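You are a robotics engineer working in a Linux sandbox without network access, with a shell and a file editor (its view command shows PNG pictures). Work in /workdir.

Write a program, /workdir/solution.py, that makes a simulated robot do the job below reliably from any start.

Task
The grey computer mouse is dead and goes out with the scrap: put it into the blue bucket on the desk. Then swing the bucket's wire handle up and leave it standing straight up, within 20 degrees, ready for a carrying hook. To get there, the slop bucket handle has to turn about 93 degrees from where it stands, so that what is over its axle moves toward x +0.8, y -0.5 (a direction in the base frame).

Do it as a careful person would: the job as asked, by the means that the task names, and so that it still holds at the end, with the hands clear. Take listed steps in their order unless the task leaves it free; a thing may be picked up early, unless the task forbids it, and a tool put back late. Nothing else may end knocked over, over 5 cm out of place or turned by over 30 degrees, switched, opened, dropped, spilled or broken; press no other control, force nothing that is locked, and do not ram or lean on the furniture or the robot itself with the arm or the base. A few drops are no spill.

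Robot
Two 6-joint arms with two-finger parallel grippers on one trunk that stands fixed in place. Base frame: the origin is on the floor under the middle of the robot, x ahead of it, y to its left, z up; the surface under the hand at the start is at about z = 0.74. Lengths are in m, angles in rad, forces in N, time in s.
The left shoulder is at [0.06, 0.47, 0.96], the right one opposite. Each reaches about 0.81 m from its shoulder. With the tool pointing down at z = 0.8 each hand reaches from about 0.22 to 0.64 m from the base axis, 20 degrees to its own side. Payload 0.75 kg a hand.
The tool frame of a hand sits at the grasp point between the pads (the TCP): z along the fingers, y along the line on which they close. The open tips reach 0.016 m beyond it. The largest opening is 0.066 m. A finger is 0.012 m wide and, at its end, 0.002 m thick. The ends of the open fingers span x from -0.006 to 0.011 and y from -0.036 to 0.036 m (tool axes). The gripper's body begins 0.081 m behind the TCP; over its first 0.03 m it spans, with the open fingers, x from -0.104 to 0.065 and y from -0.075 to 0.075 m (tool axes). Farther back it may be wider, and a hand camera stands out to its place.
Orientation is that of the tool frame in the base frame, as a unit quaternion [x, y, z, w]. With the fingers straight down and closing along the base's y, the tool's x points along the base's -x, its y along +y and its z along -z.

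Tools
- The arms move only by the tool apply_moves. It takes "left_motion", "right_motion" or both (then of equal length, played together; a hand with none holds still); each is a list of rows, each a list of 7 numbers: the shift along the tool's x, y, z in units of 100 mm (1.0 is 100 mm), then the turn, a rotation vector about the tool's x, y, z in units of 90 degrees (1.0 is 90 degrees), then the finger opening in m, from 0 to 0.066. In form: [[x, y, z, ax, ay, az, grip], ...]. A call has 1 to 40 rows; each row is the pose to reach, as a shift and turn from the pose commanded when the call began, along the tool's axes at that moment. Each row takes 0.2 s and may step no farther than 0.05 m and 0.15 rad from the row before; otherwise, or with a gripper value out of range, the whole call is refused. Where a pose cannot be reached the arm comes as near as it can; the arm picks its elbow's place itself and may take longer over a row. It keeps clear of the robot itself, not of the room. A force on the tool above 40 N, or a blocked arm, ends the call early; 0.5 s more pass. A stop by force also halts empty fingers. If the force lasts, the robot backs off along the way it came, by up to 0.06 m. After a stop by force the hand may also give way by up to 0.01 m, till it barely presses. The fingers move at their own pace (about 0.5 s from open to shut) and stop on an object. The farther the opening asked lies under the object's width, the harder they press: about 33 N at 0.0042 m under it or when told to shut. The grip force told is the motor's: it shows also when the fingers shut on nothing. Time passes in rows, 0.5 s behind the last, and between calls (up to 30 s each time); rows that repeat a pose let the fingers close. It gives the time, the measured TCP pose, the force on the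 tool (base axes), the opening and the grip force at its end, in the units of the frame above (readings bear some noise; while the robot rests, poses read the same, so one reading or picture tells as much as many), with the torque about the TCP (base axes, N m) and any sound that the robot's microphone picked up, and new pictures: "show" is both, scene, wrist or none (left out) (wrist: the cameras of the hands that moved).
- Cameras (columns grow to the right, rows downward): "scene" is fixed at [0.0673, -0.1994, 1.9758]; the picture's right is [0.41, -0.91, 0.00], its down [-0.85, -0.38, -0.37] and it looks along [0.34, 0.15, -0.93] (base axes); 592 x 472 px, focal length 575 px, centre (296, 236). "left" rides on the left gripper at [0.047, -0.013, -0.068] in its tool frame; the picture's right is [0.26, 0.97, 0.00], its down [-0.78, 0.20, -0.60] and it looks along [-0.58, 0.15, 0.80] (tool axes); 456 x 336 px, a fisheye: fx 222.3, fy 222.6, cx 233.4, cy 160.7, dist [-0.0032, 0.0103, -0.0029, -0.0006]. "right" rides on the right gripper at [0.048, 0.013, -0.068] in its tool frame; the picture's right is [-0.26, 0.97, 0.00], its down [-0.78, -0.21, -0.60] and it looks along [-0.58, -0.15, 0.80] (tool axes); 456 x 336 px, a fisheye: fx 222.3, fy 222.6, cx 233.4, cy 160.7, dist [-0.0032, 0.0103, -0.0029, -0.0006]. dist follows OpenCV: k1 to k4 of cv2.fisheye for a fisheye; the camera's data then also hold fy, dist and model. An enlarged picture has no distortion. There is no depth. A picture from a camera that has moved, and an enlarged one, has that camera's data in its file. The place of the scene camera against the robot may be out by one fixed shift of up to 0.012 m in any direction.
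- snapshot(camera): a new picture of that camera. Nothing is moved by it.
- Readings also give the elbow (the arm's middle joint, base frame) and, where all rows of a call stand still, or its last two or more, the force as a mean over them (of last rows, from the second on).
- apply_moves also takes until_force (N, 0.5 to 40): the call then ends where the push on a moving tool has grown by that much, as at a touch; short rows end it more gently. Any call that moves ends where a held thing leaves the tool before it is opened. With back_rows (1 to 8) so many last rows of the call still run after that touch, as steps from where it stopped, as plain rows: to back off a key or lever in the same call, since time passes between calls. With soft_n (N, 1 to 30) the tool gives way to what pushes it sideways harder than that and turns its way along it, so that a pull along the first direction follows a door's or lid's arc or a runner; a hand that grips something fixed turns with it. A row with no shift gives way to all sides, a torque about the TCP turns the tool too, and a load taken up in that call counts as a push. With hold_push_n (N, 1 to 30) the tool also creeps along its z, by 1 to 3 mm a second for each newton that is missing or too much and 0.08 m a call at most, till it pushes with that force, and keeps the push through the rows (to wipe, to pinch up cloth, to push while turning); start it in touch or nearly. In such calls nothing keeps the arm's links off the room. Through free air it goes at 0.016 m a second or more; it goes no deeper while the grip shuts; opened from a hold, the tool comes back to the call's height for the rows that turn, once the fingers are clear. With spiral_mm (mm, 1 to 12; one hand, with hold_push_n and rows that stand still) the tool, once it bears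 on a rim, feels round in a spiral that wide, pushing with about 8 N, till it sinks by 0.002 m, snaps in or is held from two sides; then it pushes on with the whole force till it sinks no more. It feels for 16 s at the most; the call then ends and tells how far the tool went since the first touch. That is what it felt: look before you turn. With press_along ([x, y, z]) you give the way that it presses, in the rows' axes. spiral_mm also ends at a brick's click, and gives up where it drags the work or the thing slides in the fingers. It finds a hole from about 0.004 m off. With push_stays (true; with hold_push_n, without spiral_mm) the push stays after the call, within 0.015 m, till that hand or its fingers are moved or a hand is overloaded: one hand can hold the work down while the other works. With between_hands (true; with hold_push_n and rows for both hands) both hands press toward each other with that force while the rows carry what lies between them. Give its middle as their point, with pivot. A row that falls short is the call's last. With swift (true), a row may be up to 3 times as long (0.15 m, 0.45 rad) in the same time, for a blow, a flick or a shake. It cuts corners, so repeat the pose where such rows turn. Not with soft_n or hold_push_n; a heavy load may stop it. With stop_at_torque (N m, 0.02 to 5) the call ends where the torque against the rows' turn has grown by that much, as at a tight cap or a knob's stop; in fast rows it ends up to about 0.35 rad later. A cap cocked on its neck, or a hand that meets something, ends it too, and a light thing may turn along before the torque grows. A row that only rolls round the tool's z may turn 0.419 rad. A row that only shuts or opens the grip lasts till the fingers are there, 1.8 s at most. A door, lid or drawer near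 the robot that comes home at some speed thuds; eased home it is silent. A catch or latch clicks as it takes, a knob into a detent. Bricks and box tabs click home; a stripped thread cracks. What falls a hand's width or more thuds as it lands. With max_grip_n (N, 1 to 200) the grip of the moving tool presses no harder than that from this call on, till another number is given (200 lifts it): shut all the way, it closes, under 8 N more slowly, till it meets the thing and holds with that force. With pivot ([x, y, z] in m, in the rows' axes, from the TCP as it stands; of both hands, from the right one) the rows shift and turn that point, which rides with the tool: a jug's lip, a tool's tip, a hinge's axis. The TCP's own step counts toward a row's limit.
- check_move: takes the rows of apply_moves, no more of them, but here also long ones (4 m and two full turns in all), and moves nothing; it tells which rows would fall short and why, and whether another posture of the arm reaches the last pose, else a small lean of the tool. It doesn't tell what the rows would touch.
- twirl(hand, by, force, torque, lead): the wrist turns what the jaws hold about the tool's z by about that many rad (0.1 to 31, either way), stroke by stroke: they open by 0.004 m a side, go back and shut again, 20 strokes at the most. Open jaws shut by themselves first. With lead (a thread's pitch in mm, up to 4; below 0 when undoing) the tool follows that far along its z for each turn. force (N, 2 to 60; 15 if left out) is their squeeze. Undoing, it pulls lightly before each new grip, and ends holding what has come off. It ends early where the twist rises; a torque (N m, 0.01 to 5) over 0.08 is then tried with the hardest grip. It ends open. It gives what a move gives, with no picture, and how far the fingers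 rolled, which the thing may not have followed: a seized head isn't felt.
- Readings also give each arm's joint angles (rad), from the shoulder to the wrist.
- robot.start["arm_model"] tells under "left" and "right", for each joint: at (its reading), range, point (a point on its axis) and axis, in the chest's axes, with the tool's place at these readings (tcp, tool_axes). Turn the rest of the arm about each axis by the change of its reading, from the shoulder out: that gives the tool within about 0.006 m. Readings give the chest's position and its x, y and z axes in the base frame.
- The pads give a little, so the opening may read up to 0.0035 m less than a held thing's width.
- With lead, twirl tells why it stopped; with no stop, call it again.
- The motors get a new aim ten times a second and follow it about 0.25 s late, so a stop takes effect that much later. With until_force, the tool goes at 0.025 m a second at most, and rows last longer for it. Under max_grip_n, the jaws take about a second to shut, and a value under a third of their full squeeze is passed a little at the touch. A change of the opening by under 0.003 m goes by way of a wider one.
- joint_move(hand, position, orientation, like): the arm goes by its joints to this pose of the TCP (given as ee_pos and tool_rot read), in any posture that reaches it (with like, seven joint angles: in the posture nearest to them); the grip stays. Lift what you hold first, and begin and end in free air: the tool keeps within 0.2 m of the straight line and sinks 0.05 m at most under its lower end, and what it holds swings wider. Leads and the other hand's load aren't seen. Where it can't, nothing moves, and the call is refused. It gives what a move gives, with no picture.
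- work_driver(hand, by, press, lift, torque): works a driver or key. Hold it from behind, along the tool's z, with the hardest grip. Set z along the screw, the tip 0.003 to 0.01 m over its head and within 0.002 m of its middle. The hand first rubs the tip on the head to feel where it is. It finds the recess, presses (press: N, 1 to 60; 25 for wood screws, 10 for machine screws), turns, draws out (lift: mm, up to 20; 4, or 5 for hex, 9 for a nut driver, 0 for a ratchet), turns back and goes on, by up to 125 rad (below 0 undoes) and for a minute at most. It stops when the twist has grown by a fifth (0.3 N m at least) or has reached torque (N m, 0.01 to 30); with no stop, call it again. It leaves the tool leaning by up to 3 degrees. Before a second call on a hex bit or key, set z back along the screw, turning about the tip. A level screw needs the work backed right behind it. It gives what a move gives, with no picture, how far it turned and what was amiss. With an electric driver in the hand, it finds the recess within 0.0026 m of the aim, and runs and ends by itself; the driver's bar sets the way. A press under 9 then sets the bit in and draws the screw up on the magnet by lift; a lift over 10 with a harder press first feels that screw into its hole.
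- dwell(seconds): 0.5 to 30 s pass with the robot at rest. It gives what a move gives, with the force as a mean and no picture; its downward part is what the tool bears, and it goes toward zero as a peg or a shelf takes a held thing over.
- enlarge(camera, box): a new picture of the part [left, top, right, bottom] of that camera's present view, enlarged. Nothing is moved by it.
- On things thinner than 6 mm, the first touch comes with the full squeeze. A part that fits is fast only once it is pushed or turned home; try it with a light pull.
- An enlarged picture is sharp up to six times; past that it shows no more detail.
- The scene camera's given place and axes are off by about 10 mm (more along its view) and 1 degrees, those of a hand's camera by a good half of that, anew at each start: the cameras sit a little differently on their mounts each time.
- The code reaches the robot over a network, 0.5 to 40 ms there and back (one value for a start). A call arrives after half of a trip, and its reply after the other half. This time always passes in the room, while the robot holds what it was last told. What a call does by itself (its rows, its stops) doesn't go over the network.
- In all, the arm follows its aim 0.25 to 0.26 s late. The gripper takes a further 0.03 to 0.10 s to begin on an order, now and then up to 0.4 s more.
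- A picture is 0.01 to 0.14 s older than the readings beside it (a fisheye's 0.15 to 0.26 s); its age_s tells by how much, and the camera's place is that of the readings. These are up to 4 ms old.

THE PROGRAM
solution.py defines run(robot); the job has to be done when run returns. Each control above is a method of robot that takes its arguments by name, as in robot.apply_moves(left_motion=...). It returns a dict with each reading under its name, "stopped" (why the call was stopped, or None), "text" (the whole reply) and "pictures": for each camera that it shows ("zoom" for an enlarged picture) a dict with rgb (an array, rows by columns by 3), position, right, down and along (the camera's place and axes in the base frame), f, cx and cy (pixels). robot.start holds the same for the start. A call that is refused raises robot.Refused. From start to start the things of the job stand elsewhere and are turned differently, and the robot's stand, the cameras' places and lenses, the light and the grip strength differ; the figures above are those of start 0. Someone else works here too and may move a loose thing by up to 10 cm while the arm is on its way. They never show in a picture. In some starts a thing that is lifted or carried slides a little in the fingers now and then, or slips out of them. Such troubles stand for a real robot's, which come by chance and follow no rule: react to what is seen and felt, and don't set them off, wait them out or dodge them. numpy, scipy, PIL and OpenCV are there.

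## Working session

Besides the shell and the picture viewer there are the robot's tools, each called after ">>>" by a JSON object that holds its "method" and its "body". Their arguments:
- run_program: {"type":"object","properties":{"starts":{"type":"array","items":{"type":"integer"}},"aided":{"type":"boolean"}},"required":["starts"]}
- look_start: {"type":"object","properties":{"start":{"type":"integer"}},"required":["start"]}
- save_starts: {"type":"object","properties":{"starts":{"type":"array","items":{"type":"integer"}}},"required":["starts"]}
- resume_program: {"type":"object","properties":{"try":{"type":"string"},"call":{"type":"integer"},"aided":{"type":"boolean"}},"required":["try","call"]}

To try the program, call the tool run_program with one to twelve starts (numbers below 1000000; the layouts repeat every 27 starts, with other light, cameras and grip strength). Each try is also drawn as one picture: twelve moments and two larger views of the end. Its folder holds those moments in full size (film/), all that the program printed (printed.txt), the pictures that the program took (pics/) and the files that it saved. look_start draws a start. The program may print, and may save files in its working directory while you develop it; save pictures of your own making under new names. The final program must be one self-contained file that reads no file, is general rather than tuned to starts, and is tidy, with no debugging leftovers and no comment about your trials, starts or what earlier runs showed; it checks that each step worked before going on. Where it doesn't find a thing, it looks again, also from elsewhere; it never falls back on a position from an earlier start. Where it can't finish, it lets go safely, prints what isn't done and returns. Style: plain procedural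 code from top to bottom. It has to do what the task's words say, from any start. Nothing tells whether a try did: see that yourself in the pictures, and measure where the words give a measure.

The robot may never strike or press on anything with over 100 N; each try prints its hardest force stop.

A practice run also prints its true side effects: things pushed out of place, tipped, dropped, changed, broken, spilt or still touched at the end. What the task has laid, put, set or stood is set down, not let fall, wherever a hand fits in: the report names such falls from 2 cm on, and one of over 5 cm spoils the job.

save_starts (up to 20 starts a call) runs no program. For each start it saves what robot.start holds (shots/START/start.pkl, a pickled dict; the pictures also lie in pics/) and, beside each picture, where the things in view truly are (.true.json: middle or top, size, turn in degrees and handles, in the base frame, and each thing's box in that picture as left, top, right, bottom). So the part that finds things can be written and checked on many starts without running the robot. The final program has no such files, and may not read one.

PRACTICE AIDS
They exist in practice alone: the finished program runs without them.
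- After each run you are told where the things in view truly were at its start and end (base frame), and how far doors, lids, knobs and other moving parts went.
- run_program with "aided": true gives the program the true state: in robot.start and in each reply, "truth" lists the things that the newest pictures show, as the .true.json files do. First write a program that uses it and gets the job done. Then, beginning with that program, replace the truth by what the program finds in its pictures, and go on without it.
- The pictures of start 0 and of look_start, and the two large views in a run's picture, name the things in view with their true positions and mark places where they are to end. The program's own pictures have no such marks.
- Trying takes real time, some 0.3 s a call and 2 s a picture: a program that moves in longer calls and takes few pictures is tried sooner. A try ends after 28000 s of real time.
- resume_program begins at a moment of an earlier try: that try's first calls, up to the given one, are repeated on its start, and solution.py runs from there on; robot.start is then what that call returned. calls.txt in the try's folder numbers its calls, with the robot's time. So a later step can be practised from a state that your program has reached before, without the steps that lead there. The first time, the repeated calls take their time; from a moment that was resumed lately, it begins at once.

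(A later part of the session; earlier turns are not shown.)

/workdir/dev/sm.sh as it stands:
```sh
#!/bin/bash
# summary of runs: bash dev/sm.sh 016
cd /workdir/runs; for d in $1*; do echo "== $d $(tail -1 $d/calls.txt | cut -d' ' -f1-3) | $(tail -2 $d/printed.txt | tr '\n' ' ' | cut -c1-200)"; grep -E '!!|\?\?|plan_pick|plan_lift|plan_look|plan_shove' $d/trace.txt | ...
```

```bash
cd /workdir && wc -l dev/parts/* && bash dev/sm.sh 023
```

```text
  121 dev/parts/10_head.py
   61 dev/parts/20_room.py
  127 dev/parts/22_looks.py
  267 dev/parts/24_belief.py
  137 dev/parts/26_clear.py
  264 dev/parts/28_plan.py
  130 dev/parts/30_motion.py
  135 dev/parts/40_sight.py
  109 dev/parts/45_find.py
  300 dev/parts/50_job.py
 1651 total
== 023_start16 128 179.3 s | The mouse lies in the bucket and the handle stands upright. 
 plan_pick right tilt -29 side -0.2 room 0.034 [ 0.421 -0.113] from [ 0.515 -0.321 -0.483]
 plan_pick left tilt 44 side -0.0 room 0.025 None from [ 0.428 -0.111 2.518]
 plan_lift 0.019 right [-13 24 -35 0] 1.6s
 s39 right handle ?? MISS [0.37, 0.37, 'n66/120'] [-0.057] err [-0.005] 0.1s
 s40 right handle ?? MISS [0.37, 0.36, 0.36, 0.35, 'n66/120'] [-0.057] err [-0.005] 0.1s
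== 023_start24 155 223.8 s | The mouse lies in the bucket and the handle stands upright. 
 plan_pick right tilt -46 side -0.5 room 0.014 [ 0.342 -0.08 ] from [ 0.543 -0.197 -0.505]
#26 37.1 move_mouse>set_down>travel>follow r 40 [ 0.487 -0.165 0.829] F [-13 -12 3] w 0.0 !! stopped in row 13 (right hand): the held thing left the tool
 ?? travel failed right [0.762 0.561 1.94 1.56 0.55 0.965]
 plan_pick right tilt -13 side -0.4 room -0.003 [ 0.405 -0.049] from [ 0.518 -0.162 -1.18 ]
 plan_shove ('right', array([ 0.877, 0.033, 0.346, 0.114, -0.693, 0.094]))
 plan_pick right tilt 1 side -0.4 room 0.034 [ 0.395 -0.056] from [ 0.488 -0.144 -1.786]
 plan_pick left tilt 9 side -1.0 room 0.034 None from [ 0.396 -0.05 2.316]
 plan_lift 0.027 left [ -7 32 -15 1] 2.2s
== 023_start41 161 229.5 s | The mouse lies in the bucket and the handle stands upright. 
 plan_pick right tilt -16 side -0.0 room 0.034 [ 0.402 -0.049] from [ 0.481 -0.207 -0.483]
 plan_pick left tilt 10 side -0.4 room 0.034 None from [ 0.406 -0.049 2.263]
#59 87.7 move_mouse>pick>glide l 6 [ 0.368 -0.015 0.801] F [-7 11 0] w 0.0001 !! stopped in row 6 (left hand): the held thing left the tool
 ?? glide failed left
 plan_pick left tilt 8 side -0.6 room 0.034 None from [ 0.398 -0.043 2.258]
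 plan_lift 0.005 left [-26 42 -49 186] 1.3s
== 023_start52 152 213.2 s | The mouse lies in the bucket and the handle stands upright. 
 plan_pick right tilt -36 side -0.2 room 0.034 [ 0.368 -0.198] from [ 0.483 -0.39 -0.482]
 plan_pick left tilt 44 side -1.0 room 0.012 None from [ 0.373 -0.2 2.348]
 ?? travel failed left [-1.295 0.839 1.261 0.838 0.472 -1.153]
 plan_pick left tilt 40 side -0.3 room 0.018 None from [ 0.369 -0.193 2.369]
 plan_lift 0.027 left [-1 32 3 0] 3.0s
 s59 left bucket ?? MISS [0.24, 0.24, 'n27/117'] [ 0.475 0.13 -2.862] err [-0.006 0.006 0.001] 0.1s
== 023_start8 124 181.8 s | The mouse lies in the bucket and the handle stands upright. 
 plan_pick right tilt -46 side -0.6 room 0.012 [ 0.38 -0.068] from [ 0.552 -0.202 -0.49 ]
 plan_pick left tilt 11 side -0.5 room 0.034 None from [ 0.384 -0.065 2.112]
 plan_lift -0.020 right [-64 4 -38 178] 1.2s
== 023_start9 105 161.9 s | Not done: stand the handle up (the bucket's handle is not to be seen). 
 s4 scene handle ?? MISS [0.0, 0.0, 'n11/124'] [-0.052] err [0.] 0.1s
 s5 scene handle ?? MISS [0.2, 0.19, 0.19, 0.16, 'n24/124'] [-0.052] err [0.] 0.1s
 s7 scene handle ?? MISS [0.35, 0.0, 'n45/124'] [-0.052] err [0.] 0.1s
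 s8 scene handle ?? MISS [0.34, 0.22, 0.22, 0.2, 'n44/124'] [-0.052] err [0.] 0.1s
 plan_pick right tilt -33 side -0.6 room 0.034 [ 0.391 -0.123] from [ 0.507 -0.315 -0.479]
 plan_pick left tilt 41 side -0.0 room 0.028 None from [ 0.399 -0.12 2.521]
 s33 left bucket ?? MISS [0.27, 0.27, 0.2, 0.04, 'n40/117'] [ 0.435 0.135 -1.977] err [ 0.002 0.01 -0.092] 0.1s
 s39 scene handle ?? MISS [0.23, 0.23, 'n37/124'] [-0.052] err [0.] 0.1s
 s40 scene handle ?? MISS [0.18, 0.0, 0.0, 0.0, 'n30/124'] [-0.052] err [0.] 0.1s
 s42 scene handle ?? MISS [0.24, 0.0, 'n38/124'] [-0.052] err [0.] 0.1s
 s43 scene handle ?? MISS [0.24, 0.23, 0.0, 0.0, 'n25/124'] [-0.052] err [0.] 0.1s
 plan_lookout 0.074 right [ 0.379 -0.015 0.977]
 s45 right handle ?? MISS [] [3.194] err [-3.037] 0.0s
 s46 right handle ?? MISS [] [3.194] err [-3.037] 0.0s
 plan_lookout 0.069 left [0.521 0.269 0.977]
 s48 left handle ?? MISS [] [-0.052] err [0.] 0.0s
 s49 left handle ?? MISS [] [-0.052] err [0.] 0.0s
```

```bash
cd /workdir && cat dev/parts/10_head.py dev/parts/20_room.py dev/parts/22_looks.py
```

```text
from itertools import product

import cv2
import numpy as np
from scipy.spatial import ConvexHull
from scipy.spatial.transform import Rotation

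UP = np.array([0.0, 0.0, 1.0])
OPEN = 0.066
HANDS = ("left", "right")


class Unfinished(Exception):
    """A step could not be done."""


# ---------------------------------------------------------------- geometry

def unit(v):
    v = np.asarray(v, float)
    return v / (np.linalg.norm(v, axis=-1, keepdims=True) + 1e-12)


def wrap(angle):
    return (angle + np.pi) % (2 * np.pi) - np.pi


def bearing(direction):
    return np.arctan2(direction[..., 1], direction[..., 0])


def heading(angle):
    """The level direction(s) of these bearings."""
    return np.stack([np.cos(angle), np.sin(angle), np.zeros_like(angle, float)], -1)


def turn(axis, angle):
    """Rotation matrices about x, y or z (axis 0, 1 or 2)."""
    i, j = (axis + 1) % 3, (axis + 2) % 3
    m = np.zeros(np.shape(angle) + (3, 3))
    m[..., axis, axis] = 1
    m[..., i, i] = m[..., j, j] = np.cos(angle)
    m[..., j, i] = np.sin(angle)
    m[..., i, j] = -m[..., j, i]
    return m


def spin(vector):
    return Rotation.from_rotvec(vector).as_matrix()


def rotvec(matrix):
    return Rotation.from_matrix(matrix).as_rotvec()


def tool_axes(along, closing):
    """The tool's axes for fingers that point `along` and close as nearly along `closing` as they can."""
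    z = unit(along)
    y = unit(closing - z * np.sum(z * closing, -1, keepdims=True))
    return np.stack([np.cross(y, z), y, np.broadcast_to(z, y.shape)], -1)


# ---------------------------------------------------------------- kinematics

SHOULDER = {"left": np.array([0.06, 0.47, 0.96]), "right": np.array([0.06, -0.47, 0.96])}
JOINT_SIGN = {"left": np.array([-1, 1, 1, -1, 1, -1]), "right": np.ones(6)}
JOINT_LOW = np.array([-3.054, -1.815, 0.3, -3.054, 0.1, -3.054])    # elbow and wrist are kept from stretching straight
JOINT_HIGH = np.array([3.054, 1.221, 3.106, 3.054, 2.199, 3.054])
FRICTION = np.array([0.003, 0.003, 0.006, 0.004, 0.004, 0.005])    # how far each moving joint trails its command
UPPER_ARM = np.array([0.05955, 0.0, 0.3])
FOREARM = 0.3
HAND = 0.19974
TOOL_IN_WRIST = turn(1, np.pi / 2)


def links(hand, q):
    """Origin and axes of upper arm, forearm, lower forearm, wrist and tool at the postures q."""
    upper = turn(2, q[..., 0]) @ turn(1, q[..., 1])
    fore = upper @ turn(1, q[..., 2] - np.pi / 2)
    lower = fore @ turn(0, q[..., 3])
    wrist = lower @ turn(1, q[..., 4])
    tool = wrist @ turn(0, q[..., 5]) @ TOOL_IN_WRIST
    elbow = SHOULDER[hand] + upper @ UPPER_ARM
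    centre = elbow + fore[..., 0] * FOREARM
    return [(np.broadcast_to(SHOULDER[hand], elbow.shape), upper), (elbow, fore), (centre, lower),
            (centre, wrist), (centre + tool[..., 2] * HAND, tool)]


def tool_pose(hand, q):
    return links(hand, q)[-1]


def posture(hand, position, axes):
    """Joint angles (elbow up, wrist bent) for tool poses; NaN where a pose is out of reach."""
    w = position - axes[..., 2] * HAND - SHOULDER[hand]
    a, d = np.linalg.norm(UPPER_ARM), np.linalg.norm(w, axis=-1)
    rise = np.arctan2(w[..., 2], np.hypot(w[..., 0], w[..., 1]))
    at_shoulder = np.arccos(np.clip((a * a + d * d - FOREARM ** 2) / (2 * a * d), -1, 1))
    dip = np.arccos(np.clip((FOREARM ** 2 + d * d - a * a) / (2 * FOREARM * d), -1, 1)) - rise
    waist = bearing(w)
    shoulder = np.arctan2(UPPER_ARM[2], UPPER_ARM[0]) - rise - at_shoulder
    m = np.swapaxes(turn(2, waist) @ turn(1, dip), -1, -2) @ axes @ TOOL_IN_WRIST.T
    q = np.stack([waist, shoulder, dip - shoulder + np.pi / 2, np.arctan2(m[..., 1, 0], -m[..., 2, 0]),
                  np.arccos(np.clip(m[..., 0, 0], -1, 1)), np.arctan2(m[..., 0, 1], m[..., 0, 2])], -1)
    return np.where((d < a + FOREARM)[..., None], q, np.nan)


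def joint_room(q):
    """How far (rad) the postures are from the nearest joint limit."""
    return np.nan_to_num(np.minimum(q - JOINT_LOW, JOINT_HIGH - q).min(-1), nan=-1.0)


def straight(hand, q, position, axes):
    """Postures that take the tool from posture q along a straight line to a pose."""
    p0, r0 = tool_pose(hand, q)
    twist = rotvec(axes @ r0.T)
    n = int(max(np.linalg.norm(position - p0) / 0.01, np.linalg.norm(twist) / 0.05)) + 1
    t = np.arange(1, n + 1)[:, None] / n
    return posture(hand, p0 + t * (position - p0), spin(t * twist) @ r0)


# ---------------------------------------------------------------- shapes of the room and the robot

DESK_TOP = 0.74
BEAM_FRONT, BEAM_TOP = 0.19, 0.835    # the beam that the arms stand on
RISER_FRONT = 0.597
# Furniture, measured from the desk's own origin, which is found in the scene picture: x, y and z ranges.
FURNITURE = np.array([
    [[RISER_FRONT, 1.2], [-0.75, 0.75], [0.815, 0.842]],
    [[0.66, 1.2], [-0.7, 0.11], [0.0, 0.87]],        # monitor foot
    [[0.65, 0.8], [0.4, 0.56], [0.0, 0.95]],         # mug
    [[0.57, 1.2], [-0.75, 0.75], [1.3, 2.0]],        # overhead shelf
    [[0.5, 0.7], [-0.65, -0.35], [1.42, 1.48]],      # scanner flap
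    [[0.345, 0.56], [0.385, 0.635], [0.0, 0.85]],    # computer
    [[0.19, 0.31], [0.385, 0.435], [0.0, 0.78]],     # card rack
    [[0.36, 1.0], [0.68, 1.0], [0.0, 1.05]],         # side frames
    [[0.36, 1.0], [-1.2, -0.68], [0.0, 1.05]],
    [[0.53, 1.0], [0.68, 1.0], [0.0, 2.0]],
    [[0.53, 1.0], [-1.0, -0.68], [0.0, 2.0]],
    [[0.47, 0.57], [-0.77, -0.6], [1.02, 1.23]],     # headphones
    [[0.335, 0.43], [-0.75, -0.64], [1.29, 1.37]],   # microphone
    [[0.36, 0.6], [-0.95, -0.72], [1.28, 1.7]],      # its mount and boom
])
SHELF_FRONT, SHELF_TOP = 0.6, 1.34
MONITOR_CENTRE, MONITOR_RADIUS, MONITOR_HALF = np.array([0.064, -0.232]), 0.72, 0.48
CUT_OUT = np.array([[0.298, 0.14], [0.291, 0.18], [0.275, 0.21], [0.25, 0.243], [0.21, 0.272], [0.19, 0.295]])

BUCKET_FLOOR, BUCKET_TOP, AXLE_HEIGHT = 0.747, 1.005, 0.985
FOOT_RADIUS, MOUTH_RADIUS, RIM_RADIUS, SPOUT_RADIUS = 0.102, 0.134, 0.139, 0.1485
WIRE_RADIUS, WIRE_THICK, GRIP_HALF, GRIP_THICK = 0.146, 0.002, 0.044, 0.0095
LYING, STANDING = np.radians([-3, 183]), np.radians([82, 86, 90, 94, 98])    # the lifts at which the handle can rest

PINCH = np.array([0.041, 0.0, 0.022])     # where the pads meet the mouse's button block, in the mouse's axes
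PAD = 0.003                               # how far beyond the TCP the pads take it
MOUSE_BALLS = np.array([[x, y, 0.018, 0.018] for x, y in
                        [(-0.042, 0.0), (-0.02, -0.022), (-0.02, 0.013), (0.01, -0.018), (0.01, 0.013), (0.042, 0.0)]])
LINK_BALLS = [
    np.array([[0, 0, z, 0.04] for z in (0.12, 0.18, 0.24, 0.3)] + [[0.06, 0, 0.3, 0.045]]),
    np.array([[0.04, 0, 0, 0.034], [0.075, 0, 0, 0.03]] + [[x, 0, 0, 0.021] for x in (0.1, 0.125, 0.15, 0.175)]),
    np.array([[x, y, 0, 0.026] for x in (-0.095, -0.07, -0.045) for y in (-0.01, 0.01)]),
    np.array([[x, 0, 0, 0.034] for x in (-0.005, 0.025, 0.055)]),
    np.array([[0, 0, -0.12, 0.03], [-0.045, 0, -0.12, 0.018]]
             + [[0, y, -0.093, 0.022] for y in (-0.06, -0.03, 0, 0.03, 0.06)]
             + [[x, y, z, r] for x, z, r in ((0.053, -0.077, 0.015), (-0.09, -0.103, 0.021), (-0.07, -0.112, 0.021))
                for y in (-0.01, 0.01)]),
]
FINGER_BALLS = np.array([[-0.002, 0.009, -0.028, 0.013], [-0.015, 0.012, -0.055, 0.017], [0.006, 0.012, -0.055, 0.017],
                         [0.002, 0.002, 0.011, 0.005], [0.0, 0.005, -0.006, 0.009]])
LINK_ENDS = np.cumsum([len(balls) for balls in LINK_BALLS])


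def arm_balls(hand, q, opening=OPEN, load=None):
    """Centres and radii of balls that fill the arm, its fingers and a held mouse at the postures q."""
    finger = FINGER_BALLS + [0, opening / 2, 0, 0]
    on_tool = [LINK_BALLS[4], finger, finger * [1, -1, 1, 1]]
    if load is not None:
        on_tool.append(np.column_stack([load[0] + MOUSE_BALLS[:, :3] @ load[1].T, MOUSE_BALLS[:, 3]]))
    balls = LINK_BALLS[:4] + [np.vstack(on_tool)]
    centres = [p[..., None, :] + b[:, :3] @ np.swapaxes(r, -1, -2) for (p, r), b in zip(links(hand, q), balls)]
    return np.concatenate(centres, -2), np.concatenate(balls)[:, 3]


# ---------------------------------------------------------------- how things look

def solid(points, shade, against=0):
    """A convex part. `against` is 1 if it is lighter than any background, -1 if darker, else 0."""
    hull = ConvexHull(points)
    edges = [(i, j, *np.delete(corners, k)) for i, corners in enumerate(hull.simplices)
             for k, j in enumerate(hull.neighbors[i]) if i < j]
    edges = np.array(edges)
    return {"faces": np.unique(hull.equations.round(5), axis=0), "sides": hull.equations[edges[:, :2]],
            "ends": hull.points[edges[:, 2:]], "middle": hull.points.mean(0), "shade": shade, "against": against}


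def ring(a, b, z, count=24, centre=(0.0, 0.0)):
    return heading(np.arange(count) * 2 * np.pi / count) * [a, b, 0] + [*centre, z]


def dome(centre, a, b, c):
    return np.vstack([ring(a * np.cos(t), b * np.cos(t), centre[2] + c * np.sin(t), 20, centre[:2])
                      for t in np.linspace(0, 1.4, 6)])


def prism(profile, y0, y1):
    return np.array([[x, y, z] for x, z in profile for y in (y0, y1)])


def strokes(corners, z):
    corners = np.column_stack([corners, np.full(len(corners), z)])
    return np.stack([corners[:-1], corners[1:]], 1)


BUTTON = [(0.002, 0.0305), (-0.0012, 0.0363), (0.02, 0.0348), (0.028, 0.0327), (0.0555, 0.019), (0.057, 0.0155), (0.0535, 0.0142)]
MOUSE_PARTS = [
    solid(np.vstack([ring(0.0582, 0.0313, z, 20, (-0.003, 0.0)) for z in (0.001, 0.0055)]), 0),
    solid(dome((-0.003, 0.0, 0.0057), 0.057, 0.03, 0.031), 2),
    solid(dome((-0.0117, -0.0153, 0.0025), 0.037, 0.024, 0.0215), 1),
    solid(prism(BUTTON, 0.0036, 0.0205), 3),
    solid(prism(BUTTON, -0.0036, -0.0205), 3),
    solid(prism(ring(0.006, 0.006, 0, 10, (0.0265, 0.0298))[:, :2], -0.0032, 0.0032), 0, -1),
]
MOUSE_SKIN = np.unique(np.vstack([part["ends"][:, 0] for part in MOUSE_PARTS]), axis=0)
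BUCKET_PARTS = [
    solid(np.vstack([ring(FOOT_RADIUS, FOOT_RADIUS, DESK_TOP, 36), ring(MOUTH_RADIUS, MOUTH_RADIUS, BUCKET_TOP - 0.006, 36)]), 1, 1),
    solid(np.vstack([np.vstack([ring(RIM_RADIUS, RIM_RADIUS, z, 48), ring(0.045, 0.045, z, 24, (0.045 - SPOUT_RADIUS, 0))])
                     for z in (BUCKET_TOP - 0.01, BUCKET_TOP - 0.002)]), 1, 1),
]
GRIP_PARTS = [solid(prism(ring(GRIP_THICK, GRIP_THICK, 0, 12, (WIRE_RADIUS, 0))[:, :2], -GRIP_HALF, GRIP_HALF), 1, 1)]
WIRE = strokes(WIRE_RADIUS * heading(np.linspace(-1.5, 1.5, 41))[:, :2], 0.0)
FINGER_TIP = np.array([[x, y, z] for x, z in ((0.008, 0.0138), (-0.003, 0.0166)) for y in (-0.0004, 0.0002)]
                      + [[x, y, -0.033] for x in (0.0188, -0.0147) for y in (0.002, 0.018)])
FINGER_ROOT = np.array([[x, y, z] for x, z in ((0.019, -0.03), (-0.014, -0.03), (0.026, -0.05), (0.022, -0.075), (-0.034, -0.075))
                        for y in (0.002, 0.026)])
DESK_LINES = np.vstack([
    strokes(np.vstack([CUT_OUT[::-1] * [1, -1], CUT_OUT]), DESK_TOP),
    strokes([(0.77, -0.063), (0.684, 0.098), (0.665, 0.091), (0.798, -0.231), (0.665, -0.555), (0.684, -0.561), (0.77, -0.401)], 0.845),
    strokes(ring(0.032, 0.032, 0, 16, (0.238, -0.62))[:, :2], DESK_TOP),
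    *[strokes(np.array([(0.172, 0.64), (0.188, 0.678), (0.23, 0.695), (0.55, 0.695)]) * [1, side], DESK_TOP) for side in (1, -1)],
    strokes([(0.19, 0.39), (0.307, 0.39), (0.307, 0.432), (0.19, 0.432)], 0.748),
])
# The size (m) of the details by which each thing is told.
GRAIN = {"mouse": 0.002, "bucket": 0.005, "handle": 0.003, "desk": 0.006, "left": 0.0008, "right": 0.0008}
# A thing that shows less of its outline than this counts for less.
IN_VIEW = {"mouse": 0.7, "bucket": 0.5, "handle": 0.5, "desk": 0.5, "left": 0.5, "right": 0.5}


def finger_parts(points, width):
    return [solid((points + [0, width / 2, 0]) * [1, side, 1], 0) for side in (1, -1)]


def parts_of(world, thing):
    if thing in HANDS:
        return finger_parts(FINGER_TIP, world[thing]["width"])
    return {"mouse": MOUSE_PARTS, "bucket": BUCKET_PARTS, "handle": GRIP_PARTS, "desk": []}[thing]


def crossing(part, points, eye, margin=0.0):
    """Where the lines from the points (0) to the eye (1) enter and leave a part; NaN if they miss it."""
    normals, offsets = part["faces"][:, :3], part["faces"][:, 3] - margin
    rate = (eye - points) @ normals.T + 1e-12
    at = -(points @ normals.T + offsets) / rate
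    enter, leave = np.where(rate < 0, at, -np.inf).max(1), np.where(rate > 0, at, np.inf).min(1)
    return np.where(enter < leave, [enter, leave], np.nan)


def past_bucket(points, eye):
    """Which points, given in the bucket's frame, are neither hidden by it nor in line with its rim."""
    enter = np.array([crossing(part, points, eye)[0] for part in BUCKET_PARTS])
    level = points + (eye - points) * (BUCKET_TOP - 0.003 - points[:, 2:]) / (eye[2] - points[:, 2:] + 1e-9)
    off_rim = np.hypot(level[:, 0], level[:, 1]) - MOUTH_RADIUS
    inside = (np.hypot(points[:, 0], points[:, 1]) < FOOT_RADIUS) & (points[:, 2] < AXLE_HEIGHT)
    return np.where(inside, off_rim < 0, ~np.any((enter > 0) & (enter < 1), 0)) & (np.abs(off_rim) > 0.007)


def dotted(ends, spacing):
    """Points at even spacing on these strokes, and the strokes' directions there."""
    along = ends[:, 1] - ends[:, 0]
    run = np.r_[0, np.cumsum(np.linalg.norm(along, axis=1))]
    marks = np.arange(spacing / 2, run[-1], spacing)
    k = np.searchsorted(run, marks) - 1
    return ends[k, 0] + unit(along[k]) * (marks - run[k])[:, None], unit(along[k])


def silhouette(parts, eye, spacing):
    """Rows of point, direction and contrast (1: lighter inside, -1: darker, 0: either) on the parts' visible outlines."""
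    rows = []
    for part in parts:
        facing = part["sides"] @ np.r_[eye, 1] > 0
        points, along = dotted(part["ends"][facing[:, 0] != facing[:, 1]], spacing)
        along *= np.sign(np.sum(np.cross(along, points - eye) * (points - part["middle"]), 1))[:, None]
        contrast, depth, shown = np.full(len(points), part["against"]), np.full(len(points), -np.inf), np.ones(len(points), bool)
        for other in parts:
            if other is not part:
                leave = crossing(other, points, eye)[1]
                nearer = leave > depth
                depth[nearer], contrast[nearer] = leave[nearer], np.sign(part["shade"] - other["shade"])
                shown[nearer] = part["shade"] != other["shade"]
        rows.append(np.column_stack([points, along, contrast])[shown & (depth < 0)])
    return np.vstack(rows)


def wire_outline(eye, spacing):
    points, along = dotted(WIRE[np.abs(WIRE[:, :, 1]).min(1) > GRIP_HALF], 2 * spacing)
    shown = ~(crossing(GRIP_PARTS[0], points, eye, WIRE_THICK)[1] > 0)
    points, along = points[shown], along[shown]
    aside = WIRE_THICK * unit(np.cross(along, points - eye))
    return np.vstack([np.column_stack([points + side * aside, side * along, np.zeros(len(points))]) for side in (1, -1)])
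```

```bash
cd /workdir && cat dev/parts/24_belief.py dev/parts/40_sight.py
```

```text
# ---------------------------------------------------------------- what is believed, and how surely

# The unknowns, with how far off each may be at first. An arm's joints are off by a steady part and by
# a part ("play") that changes with the posture; cameras by a shift and a turn in their own axes.
DOUBT = {
    "desk": [0.1, 0.3],
    "bucket": [0.3, 0.3, 0.01],
    "handle": [0.02],
    "mouse": [0.3, 0.3, 0.0015, 3.0, 0.015, 0.015],
    "scene camera": [0.008, 0.008, 0.014, 0.011, 0.011, 0.011],
    **{hand + part: doubt for hand in HANDS for part, doubt in (
        ("", [0.014, 0.022, 0.03, 0.045, 0.05, 0.05]),
        (" play", [0.004, 0.005, 0.007, 0.008, 0.008, 0.008]),
        (" camera", [0.004, 0.004, 0.006, 0.008, 0.008, 0.008]))},
}
ENDS = np.cumsum([len(doubt) for doubt in DOUBT.values()])
SLOT = {name: slice(end - len(doubt), end) for (name, doubt), end in zip(DOUBT.items(), ENDS)}


def chain(a, b):
    """The pose b, given in the frame a."""
    return a[0] + (a[1] @ b[0][..., None])[..., 0], a[1] @ b[1]


def inverse(a):
    return -a[1].T @ a[0], a[1].T


def camera_pose(picture):
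    return np.array(picture["position"]), Rotation.from_matrix(
        np.column_stack([picture[k] for k in ("right", "down", "along")])).as_matrix()


def frame(world, name, state=None):
    """Origin and axes of a thing, a hand or a camera, by the believed state or by other states."""
    state = world["state"] if state is None else state
    v = state[..., SLOT[name]]
    if name in HANDS:
        return tool_pose(name, world[name]["read"] + v + state[..., SLOT[name + " play"]])
    if name.endswith("camera"):
        mounted = chain(world[name], (v[..., :3], spin(v[..., 3:])))
        return mounted if name == "scene camera" else chain(frame(world, name.split()[0], state), mounted)
    if name == "mouse":
        axes = turn(2, v[..., 3]) @ turn(0, v[..., 4]) @ turn(1, v[..., 5])
        pose = v[..., :3] - axes @ PINCH, axes
        return chain(frame(world, world["holder"], state), pose) if world["holder"] else pose
    if name == "handle":
        return chain(frame(world, "bucket", state), (AXLE_HEIGHT * UP, turn(1, -v[..., 0])))
    return v[..., :2] @ np.eye(2, 3), turn(2, v[..., 2] if name == "bucket" else 0 * v[..., 0])


def other_hand(hand):
    return HANDS[hand == "left"]


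def joint_error(world, hand):
    return world["state"][SLOT[hand]] + world["state"][SLOT[hand + " play"]]


def joints(world, hand):
    """The angles at which an arm's joints are believed to stand."""
    return world[hand]["read"] + joint_error(world, hand)


def load_of(world, hand):
    """The mouse's pose in the tool frame, if that hand holds it."""
    return chain(inverse(frame(world, hand)), frame(world, "mouse")) if world["holder"] == hand else None


def loosened(cover, name, doubt):
    """The covariance with more doubt about one of the unknowns."""
    cover = cover.copy()
    cover[SLOT[name], SLOT[name]] += np.diag(np.square(doubt))
    return cover


def assume(world, name, values, doubt):
    """Begin anew with one of the unknowns."""
    world["state"][SLOT[name]] = values
    world["cover"][SLOT[name], :] = world["cover"][:, SLOT[name]] = 0
    world["cover"] = loosened(world["cover"], name, doubt)


def pixels(picture, eye, points):
    x, y, z = np.moveaxis((points - eye[0][..., None, :]) @ eye[1], -1, 0)
    if picture.get("model") == "fisheye":
        off = np.hypot(x, y) + 1e-9
        angle = np.arctan2(off, z)
        scale = angle * np.polyval([*picture["dist"][::-1], 1], np.minimum(angle, 1.5) ** 2) / off
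    else:
        scale = 1 / np.maximum(z, 1e-3)
    return np.stack([picture["cx"] + picture["f"] * scale * x, picture["cy"] + picture.get("fy", picture["f"]) * scale * y], -1)


def sighted(world, picture, thing, points, state):
    """The pixels of points that are given in a thing's own frame."""
    origin, axes = frame(world, thing, state)
    eye = frame(world, picture["camera"] + " camera", state)
    return pixels(picture, eye, origin[..., None, :] + points @ np.swapaxes(axes, -1, -2))


def outline(world, picture, thing, state):
    """The edges that a thing would show: their points, pixels, outward normals and contrasts, and pixels per metre."""
    camera = picture["camera"]
    eye, (origin, axes) = frame(world, camera + " camera", state), frame(world, thing, state)
    spacing = 1.5 * GRAIN[thing]
    if thing == "desk":
        rows = np.pad(np.hstack(dotted(DESK_LINES, spacing)), ((0, 0), (0, 1)))
    else:
        rows = silhouette(parts_of(world, thing), (eye[0] - origin) @ axes, spacing)
    if thing == "handle":
        rows = np.vstack([rows, wire_outline((eye[0] - origin) @ axes, spacing)])
    points = origin + rows[:, :3] @ axes.T
    at = pixels(picture, eye, points)
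    normals = unit(pixels(picture, eye, points + 1e-4 * rows[:, 3:6] @ axes.T) - at)[:, ::-1] * [1, -1]
    height, width = picture["clear"].shape
    shown = picture["clear"][np.clip(at[:, 1], 0, height - 1).astype(int), np.clip(at[:, 0], 0, width - 1).astype(int)]
    if thing in HANDS:
        shown = rows[:, 2] > FINGER_ROOT[:, 2].max()
    elif thing != "bucket":
        centre, turned = frame(world, "bucket", state)
        shown &= past_bucket((points - centre) @ turned, (eye[0] - centre) @ turned)
    return {"thing": thing, "points": rows[shown, :3], "at": at[shown], "normals": normals[shown], "contrast": rows[shown, 6],
            "scale": picture["f"] / np.linalg.norm(np.vstack([points, origin]).mean(0) - eye[0]), "whole": len(rows)}


def settle(world, picture, marks, state, cover):
    """The state that best fits both the belief and the edges found, its covariance, and what misfit is left."""
    trust = np.linalg.inv(cover)
    for _ in range(3):
        trials = state + 1e-5 * np.eye(len(state) + 1, len(state))
        misfit = np.hstack([np.sum((sighted(world, picture, m["thing"], m["points"], trials) - m["found"]) * m["normals"], -1) / m["blur"]
                            for m in marks])
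        slope, misfit = (misfit[:-1] - misfit[-1]) / 1e-5, misfit[-1]
        share = np.hstack([m["weight"] * min(1.0, 12 / (m["weight"].sum() + 1)) for m in marks])
        weight = share / (1 + misfit ** 2)
        sharpness = trust + (slope * weight) @ slope.T
        state = state - np.linalg.solve(sharpness, trust @ (state - world["state"]) + slope @ (weight * misfit))
    change = state - world["state"]
    return state, np.linalg.inv(sharpness), change @ trust @ change + share @ np.log1p(misfit ** 2)


# ---------------------------------------------------------------- finding things in pictures

def prepared(world, camera, picture):
    """A picture with a mask of what the robot itself does not hide."""
    picture = dict(picture, camera=camera)
    eye = frame(world, camera + " camera")
    clear = np.zeros(picture["rgb"].shape[:2], np.uint8)
    clear[3:-3, 3:-3] = 1
    for hand in HANDS:
        if hand == camera:
            for part in finger_parts(FINGER_TIP, world[hand]["width"]) + finger_parts(FINGER_ROOT, world[hand]["width"]):
                rim = cv2.convexHull(sighted(world, picture, hand, dotted(part["ends"], 0.002)[0], None).astype(np.int32))
                cv2.polylines(cv2.fillConvexPoly(clear, rim, 0), [rim], True, 0, 7)
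        else:
            for centre, radius in zip(*arm_balls(hand, joints(world, hand))):
                if (centre - eye[0]) @ eye[1][:, 2] > 0.05:
                    u, v = pixels(picture, eye, centre[None])[0]
                    cv2.circle(clear, (int(u), int(v)), int(picture["f"] * (radius + 0.012) / np.linalg.norm(centre - eye[0])), 0, -1)
    if camera == "scene":
        shelf = SHELF_FRONT + frame(world, "desk")[0][0]
        for slab in (grid([shelf, shelf + 0.4], [-0.8, 1.0], [SHELF_TOP]), grid([-0.1, BEAM_FRONT], [-0.6, 0.6], [BEAM_TOP])):
            cv2.fillConvexPoly(clear, cv2.convexHull(pixels(picture, eye, slab).astype(np.int32)), 0)
    else:
        clear &= cv2.circle(np.zeros_like(clear), (int(picture["cx"]), int(picture["cy"])), int(1.04 * picture["f"]), 1, -1)
    picture["clear"] = clear > 0
    return picture


def slopes(picture, thing, blur):
    """The picture's gradient, in units of the least that counts as an edge: of blueness for the bucket, else of brightness."""
    rgb = cv2.GaussianBlur(picture["rgb"].astype(np.float32), (0, 0), blur)
    grey = rgb.mean(2)
    patch = (int(8 * blur) | 1,) * 2
    light = cv2.blur(grey, patch)
    tone, gain = grey, float(blur) / 0.012 / np.minimum(light + 20, 235 - 0.6 * light)    # highlights lose contrast
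    if thing == "bucket":
        blue = (rgb[..., 2] - rgb[..., 0]) / (rgb[..., 2] + 15)
        cast = np.median(blue[np.abs(blue) < 0.25])
        tone = rgb[..., 2] * (1 - cast) - rgb[..., 0]
        gain *= 0.4 * np.clip((0.22 + cast - cv2.erode(blue, np.ones(patch))) / 0.08, 0, 1)
    return np.dstack(np.gradient(tone)[::-1]) * gain[..., None]


def seek(world, picture, thing, states, reach):
    """Shift a thing's outline over the picture, by up to `reach` (m), for each of these states: (score, state, edges), best first."""
    drawn = [(state, outline(world, picture, thing, state)) for state in states]
    cell = max(GRAIN[thing] * drawn[0][1]["scale"], 1.0)
    g = slopes(picture, thing, max(0.7, 0.35 * cell))
    size = np.linalg.norm(g, axis=2)
    u, v = np.moveaxis(g / (size[..., None] + 1e-6), -1, 0)
    field = np.dstack([u, v, u * u - v * v, 2 * u * v]) * (size ** 2 / (size ** 2 + 1))[..., None]
    field = cv2.GaussianBlur(cv2.resize(field, None, fx=1 / cell, fy=1 / cell, interpolation=cv2.INTER_AREA), (0, 0), 0.7)
    span = int(reach * drawn[0][1]["scale"] / cell)
    finds = []
    for state, edges in drawn:
        if len(edges["at"]) < 12:
            continue
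        cells = np.round((edges["at"] + 0.5) / cell - 0.5).astype(int)
        corner, (u, v), sign = cells.min(0), edges["normals"].T, edges["contrast"]
        stamp = np.zeros((*(cells.max(0) - corner + 1)[::-1], 4), np.float32)
        even = 1 - 0.4 * np.abs(sign)
        np.add.at(stamp, tuple((cells - corner).T[::-1]), np.column_stack([-0.6 * sign * u, -0.6 * sign * v, even * (u * u - v * v), even * 2 * u * v]))
        window = cv2.warpAffine(field, np.column_stack([np.eye(2), span - corner]), (stamp.shape[1] + 2 * span, stamp.shape[0] + 2 * span))
        _, score, _, where = cv2.minMaxLoc(cv2.matchTemplate(window, stamp, cv2.TM_CCORR))
        edges["found"] = edges["at"] + (np.array(where) - span) * cell
        finds.append((score / np.sqrt(len(cells) * edges["whole"]), state, edges))
    return sorted(finds, key=lambda find: -find[0])


def match(gradient, edges, blur):
    """Look across each expected edge for the real one, about `blur` pixels off."""
    steps = np.linspace(-2.5, 2.5, 21) * max(blur, 1.0)
    spots = (edges["at"][:, None] + steps[:, None] * edges["normals"][:, None]).astype(np.float32)
    g = cv2.remap(gradient, spots, None, cv2.INTER_LINEAR)
    across = np.sum(g * edges["normals"][:, None], -1)
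    across = np.where(edges["contrast"][:, None] == 0, np.abs(across), np.maximum(-across * edges["contrast"][:, None], 0))
    worth = (across ** 2 / (np.sum(g * g, -1) + 1e-6)) ** 4 * across ** 2 / (across ** 2 + 1)
    before, here, after = across[:, :-2], across[:, 1:-1], across[:, 2:]
    worth = worth[:, 1:-1] * (here >= before) * (here > after)
    best = np.arange(len(g)), np.argmax(worth * here ** 0.3 * np.exp(-0.25 * (steps[1:-1] / steps[14]) ** 2), 1)
    part = 0.5 * (before - after)[best] / np.minimum((before - 2 * here + after)[best], -1e-6)
    off = steps[1:-1][best[1]] + np.clip(part, -0.5, 0.5) * (steps[1] - steps[0])
    return dict(edges, found=edges["at"] + off[:, None] * edges["normals"], weight=worth[best], blur=blur, off=off)


def borne(edges):
    """How well each matched edge point bears the outline out, from 0 to 1."""
    return edges["weight"] * np.exp(-0.25 * (edges["off"] / edges["blur"]) ** 2)


def refine(world, picture, find, cover):
    """Fit a find to the picture's edges: the share of its outline that is borne out, the state and the matched edges."""
    _, state, edges = find
    grain = max(GRAIN[edges["thing"]] * edges["scale"], 1.0)
    gradient = slopes(picture, edges["thing"], max(0.7, 0.25 * grain))
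    pins = [dict(edges, normals=np.tile(way, (len(edges["at"]), 1)), weight=np.full(len(edges["at"]), 1e4), blur=2 * grain)
            for way in np.eye(2)]
    for _ in range(2):
        state = settle(world, picture, pins, state, cover)[0]
    for share in (1.5, 1.0, 0.7, 0.5, 0.35, 0.3):
        edges = outline(world, picture, edges["thing"], state)
        if len(edges["at"]) < 12 or edges["scale"] < 0.6 * find[2]["scale"]:
            return 0.0, state, edges
        edges = match(gradient, edges, max(share * grain, 0.6))
        state = settle(world, picture, [edges], state, cover)[0]
    return borne(edges).sum() / max(len(edges["at"]), IN_VIEW[edges["thing"]] * edges["whole"]), state, edges


def guessed(world, name, values):
    """States like the believed one, but for these values of one unknown."""
    states = np.tile(world["state"], (len(values), 1))
    states[:, SLOT[name]] = values
    return states


def grid(*axes):
    return np.stack(np.meshgrid(*axes, indexing="ij"), -1).reshape(-1, len(axes))


def believe(world, picture, marks, state, loose):
    """Take matched edges into the belief; as a thing that was moved, if they do not agree with what was known."""
    still, moved = (settle(world, picture, marks, state, cover) for cover in (world["cover"], loose))
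    world["state"], world["cover"], _ = still if still[2] < moved[2] + 12 else moved


# ---------------------------------------------------------------- looking

# The share of its outline that a picture has to bear out before a thing counts as seen.
SURE = {"mouse": 0.39, "bucket": 0.3, "handle": 0.38, "desk": 0.33, "left": 0.48, "right": 0.48}
SHIFTED = {"mouse": [0.08, 0.08, 0.002, 3.0, 0.02, 0.02], "bucket": [0.08, 0.08, 0.05]}
SLID = [0.006, 0.002, 0.006, 0.06, 0.06, 0.5]
YAWS = np.radians(np.arange(-180, 180, 12))
CAMERAS = ("scene", "scene", "left", "right")    # in the order in which they are tried


def look(world, camera, around=None, span=0.0):
    """A picture with the robot at rest; from the scene camera, it can be enlarged to a span round a point."""
    robot = world["robot"]
    note(world, robot.dwell(seconds=0.5))
    if around is None:
        picture = prepared(world, camera, robot.snapshot(camera=camera)["pictures"][camera])
        return picture if camera == "scene" else calibrated(world, picture)
    whole, eye = robot.start["pictures"]["scene"], frame(world, "scene camera")
    half = whole["f"] * span / np.linalg.norm(around - eye[0])
    centre = np.clip(pixels(whole, eye, around[None])[0], half, np.array(whole["rgb"].shape[1::-1]) - half)
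    box = np.r_[centre - half, centre + half].round().astype(int).tolist()
    return prepared(world, camera, robot.enlarge(camera=camera, box=box)["pictures"]["zoom"])


def may_lie(world, state):
    """Tells whether the mouse can be where this state has it."""
    middle = frame(world, "mouse", state)[0] + 0.02 * UP
    return desk_under(world, middle) > -0.02 and min(furniture_distance(world, middle), bucket_distance(world, middle)) > 0.01


def fits(world, picture, thing, states, reach, cover, count):
    """The best fits of a thing near these states or where it is thought to be, as (quality, state, edges)."""
    finds = seek(world, picture, thing, states, reach)[:count] + seek(world, picture, thing, [world["state"]], 0.006)
    found = (refine(world, picture, find, cover) for find in finds)
    return sorted((fit for fit in found if thing != "mouse" or may_lie(world, fit[1])), key=lambda fit: -fit[0])


def spot(world, picture, thing, states, reach, loose, count=3, credit=0.0):
    """Take a thing into the belief if the picture shows it near these states. Tells whether it does.

    A fit that lies where the thing was expected may be poorer by `credit`."""
    expected = frame(world, thing)
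    for quality, state, edges in fits(world, picture, thing, states, reach, loose, count):
        shift, turned = chain(inverse(expected), frame(world, thing, state))
        if quality + credit * (np.linalg.norm(shift) < 0.03 and np.linalg.norm(rotvec(turned)) < 0.2) > SURE[thing]:
            believe(world, picture, [edges], state, loose)
            return True
    return False


def varied(world, name, *steps):
    """States like the believed one, with one unknown changed by every combination of these steps."""
    return guessed(world, name, world["state"][SLOT[name]] + grid(*steps))


def calibrated(world, picture):
    """Find from the fingers' outlines how a hand's camera sits on its mount."""
    hand, steps = picture["camera"], [-0.005, 0.0, 0.005]
    if world[hand]["calibrated"] or world[hand]["width"] < OPEN - 0.003:
        return picture
    mounts = varied(world, hand + " camera", steps, steps, steps, [0], [0], [0])
    world[hand]["calibrated"] = spot(world, picture, hand, mounts, 0.006, world["cover"], 6)
    return prepared(world, hand, picture)


def support(world, picture, things, states):
    """How well the picture bears out the outlines of these things, for each of these states."""
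    scores = np.zeros(len(states))
    for thing in things:
        gradient = slopes(picture, thing, 1.0)
        for k, state in enumerate(states):
            edges = outline(world, picture, thing, state)
            if len(edges["at"]):
                scores[k] += np.sum(borne(match(gradient, edges, 0.0015 * edges["scale"])) - 0.3)
    return scores


def mouse_states(world, steps):
    """States with the mouse turned every way about its middle, and that shifted by these steps."""
    v = grid(steps, steps, [0], YAWS)
    pinches = frame(world, "mouse")[0] + v[:, :3] + turn(2, v[:, 3]) @ PINCH
    return guessed(world, "mouse", np.column_stack([pinches, v[:, 3], np.zeros((len(v), 2))]))


def see_mouse(world, picture, credit=0.1):
    """Find the mouse near where it is thought to lie, however it is turned."""
    loose = loosened(world["cover"], "mouse", SHIFTED["mouse"])
    spreads = [[0.0]] if picture["camera"] == "scene" else [[0.0], [0.0, -0.045, 0.045, -0.09, 0.09]]
    world["mouse seen"] = any(spot(world, picture, "mouse", mouse_states(world, steps), 0.05, loose, 4 * len(steps), credit)
                              for steps in spreads)
    return world["mouse seen"]


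def see_load(world, picture):
    """Measure how the mouse sits between the fingers."""
    world["cover"] = loosened(world["cover"], "mouse", 0.3 * np.array(SLID))
    pivoted = varied(world, "mouse", [0], [0], [0], [0], [0], np.radians(np.arange(-20, 61, 8)) * -1)
    return spot(world, picture, "mouse", pivoted, 0.012, loosened(world["cover"], "mouse", SLID), 4, 0.1)


def see_bucket(world, picture, close=False):
    """Find the bucket near where it is thought to stand. From close by, too little of it shows to tell that it was moved."""
    if close:
        return spot(world, picture, "bucket", [world["state"]], 0.025, loosened(world["cover"], "bucket", [0.006, 0.006, 0]))
    steps = [0.0, -0.06, 0.06]
    return spot(world, picture, "bucket", varied(world, "bucket", steps, steps, [0]), 0.05,
                loosened(world["cover"], "bucket", SHIFTED["bucket"]), 4)


def handle_states(world, lifts, turns):
    """States with the handle at each of these lifts and the bucket turned on by each of these angles."""
    states = np.repeat(varied(world, "bucket", [0], [0], turns), len(lifts), axis=0)
    states[:, SLOT["handle"]] = grid(turns, lifts)[:, 1:]
    return states


def see_handle(world, picture, lifts):
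    """Find the handle at one of these lifts, if need be on a bucket that has turned a little."""
    for turns in ([0.0], [-0.3, -0.2, -0.1, 0.1, 0.2, 0.3]):
        loose = loosened(loosened(world["cover"], "handle", [1.0]), "bucket", [0, 0, max(turns)])
        if spot(world, picture, "handle", handle_states(world, lifts, turns), 0.012, loose, 4):
            return True
    return False


def see_turn(world, picture, lifts):
    """Find from spout and handle how the bucket is turned, with the handle at one of these lifts. Tells whether that is sure."""
    states = handle_states(world, lifts, np.radians(np.arange(-180, 180, 4)))
    scores = support(world, picture, ["bucket", "handle"], states)
    world["state"] = states[np.argmax(scores)]
    world["cover"] = loosened(loosened(world["cover"], "bucket", [0, 0, 0.1]), "handle", [0.02])
    rivals = np.abs(wrap(states - world["state"])).max(1) > 0.4
    return see_handle(world, picture, world["state"][SLOT["handle"]]) or scores.max() > scores[rivals].max() + 7
```

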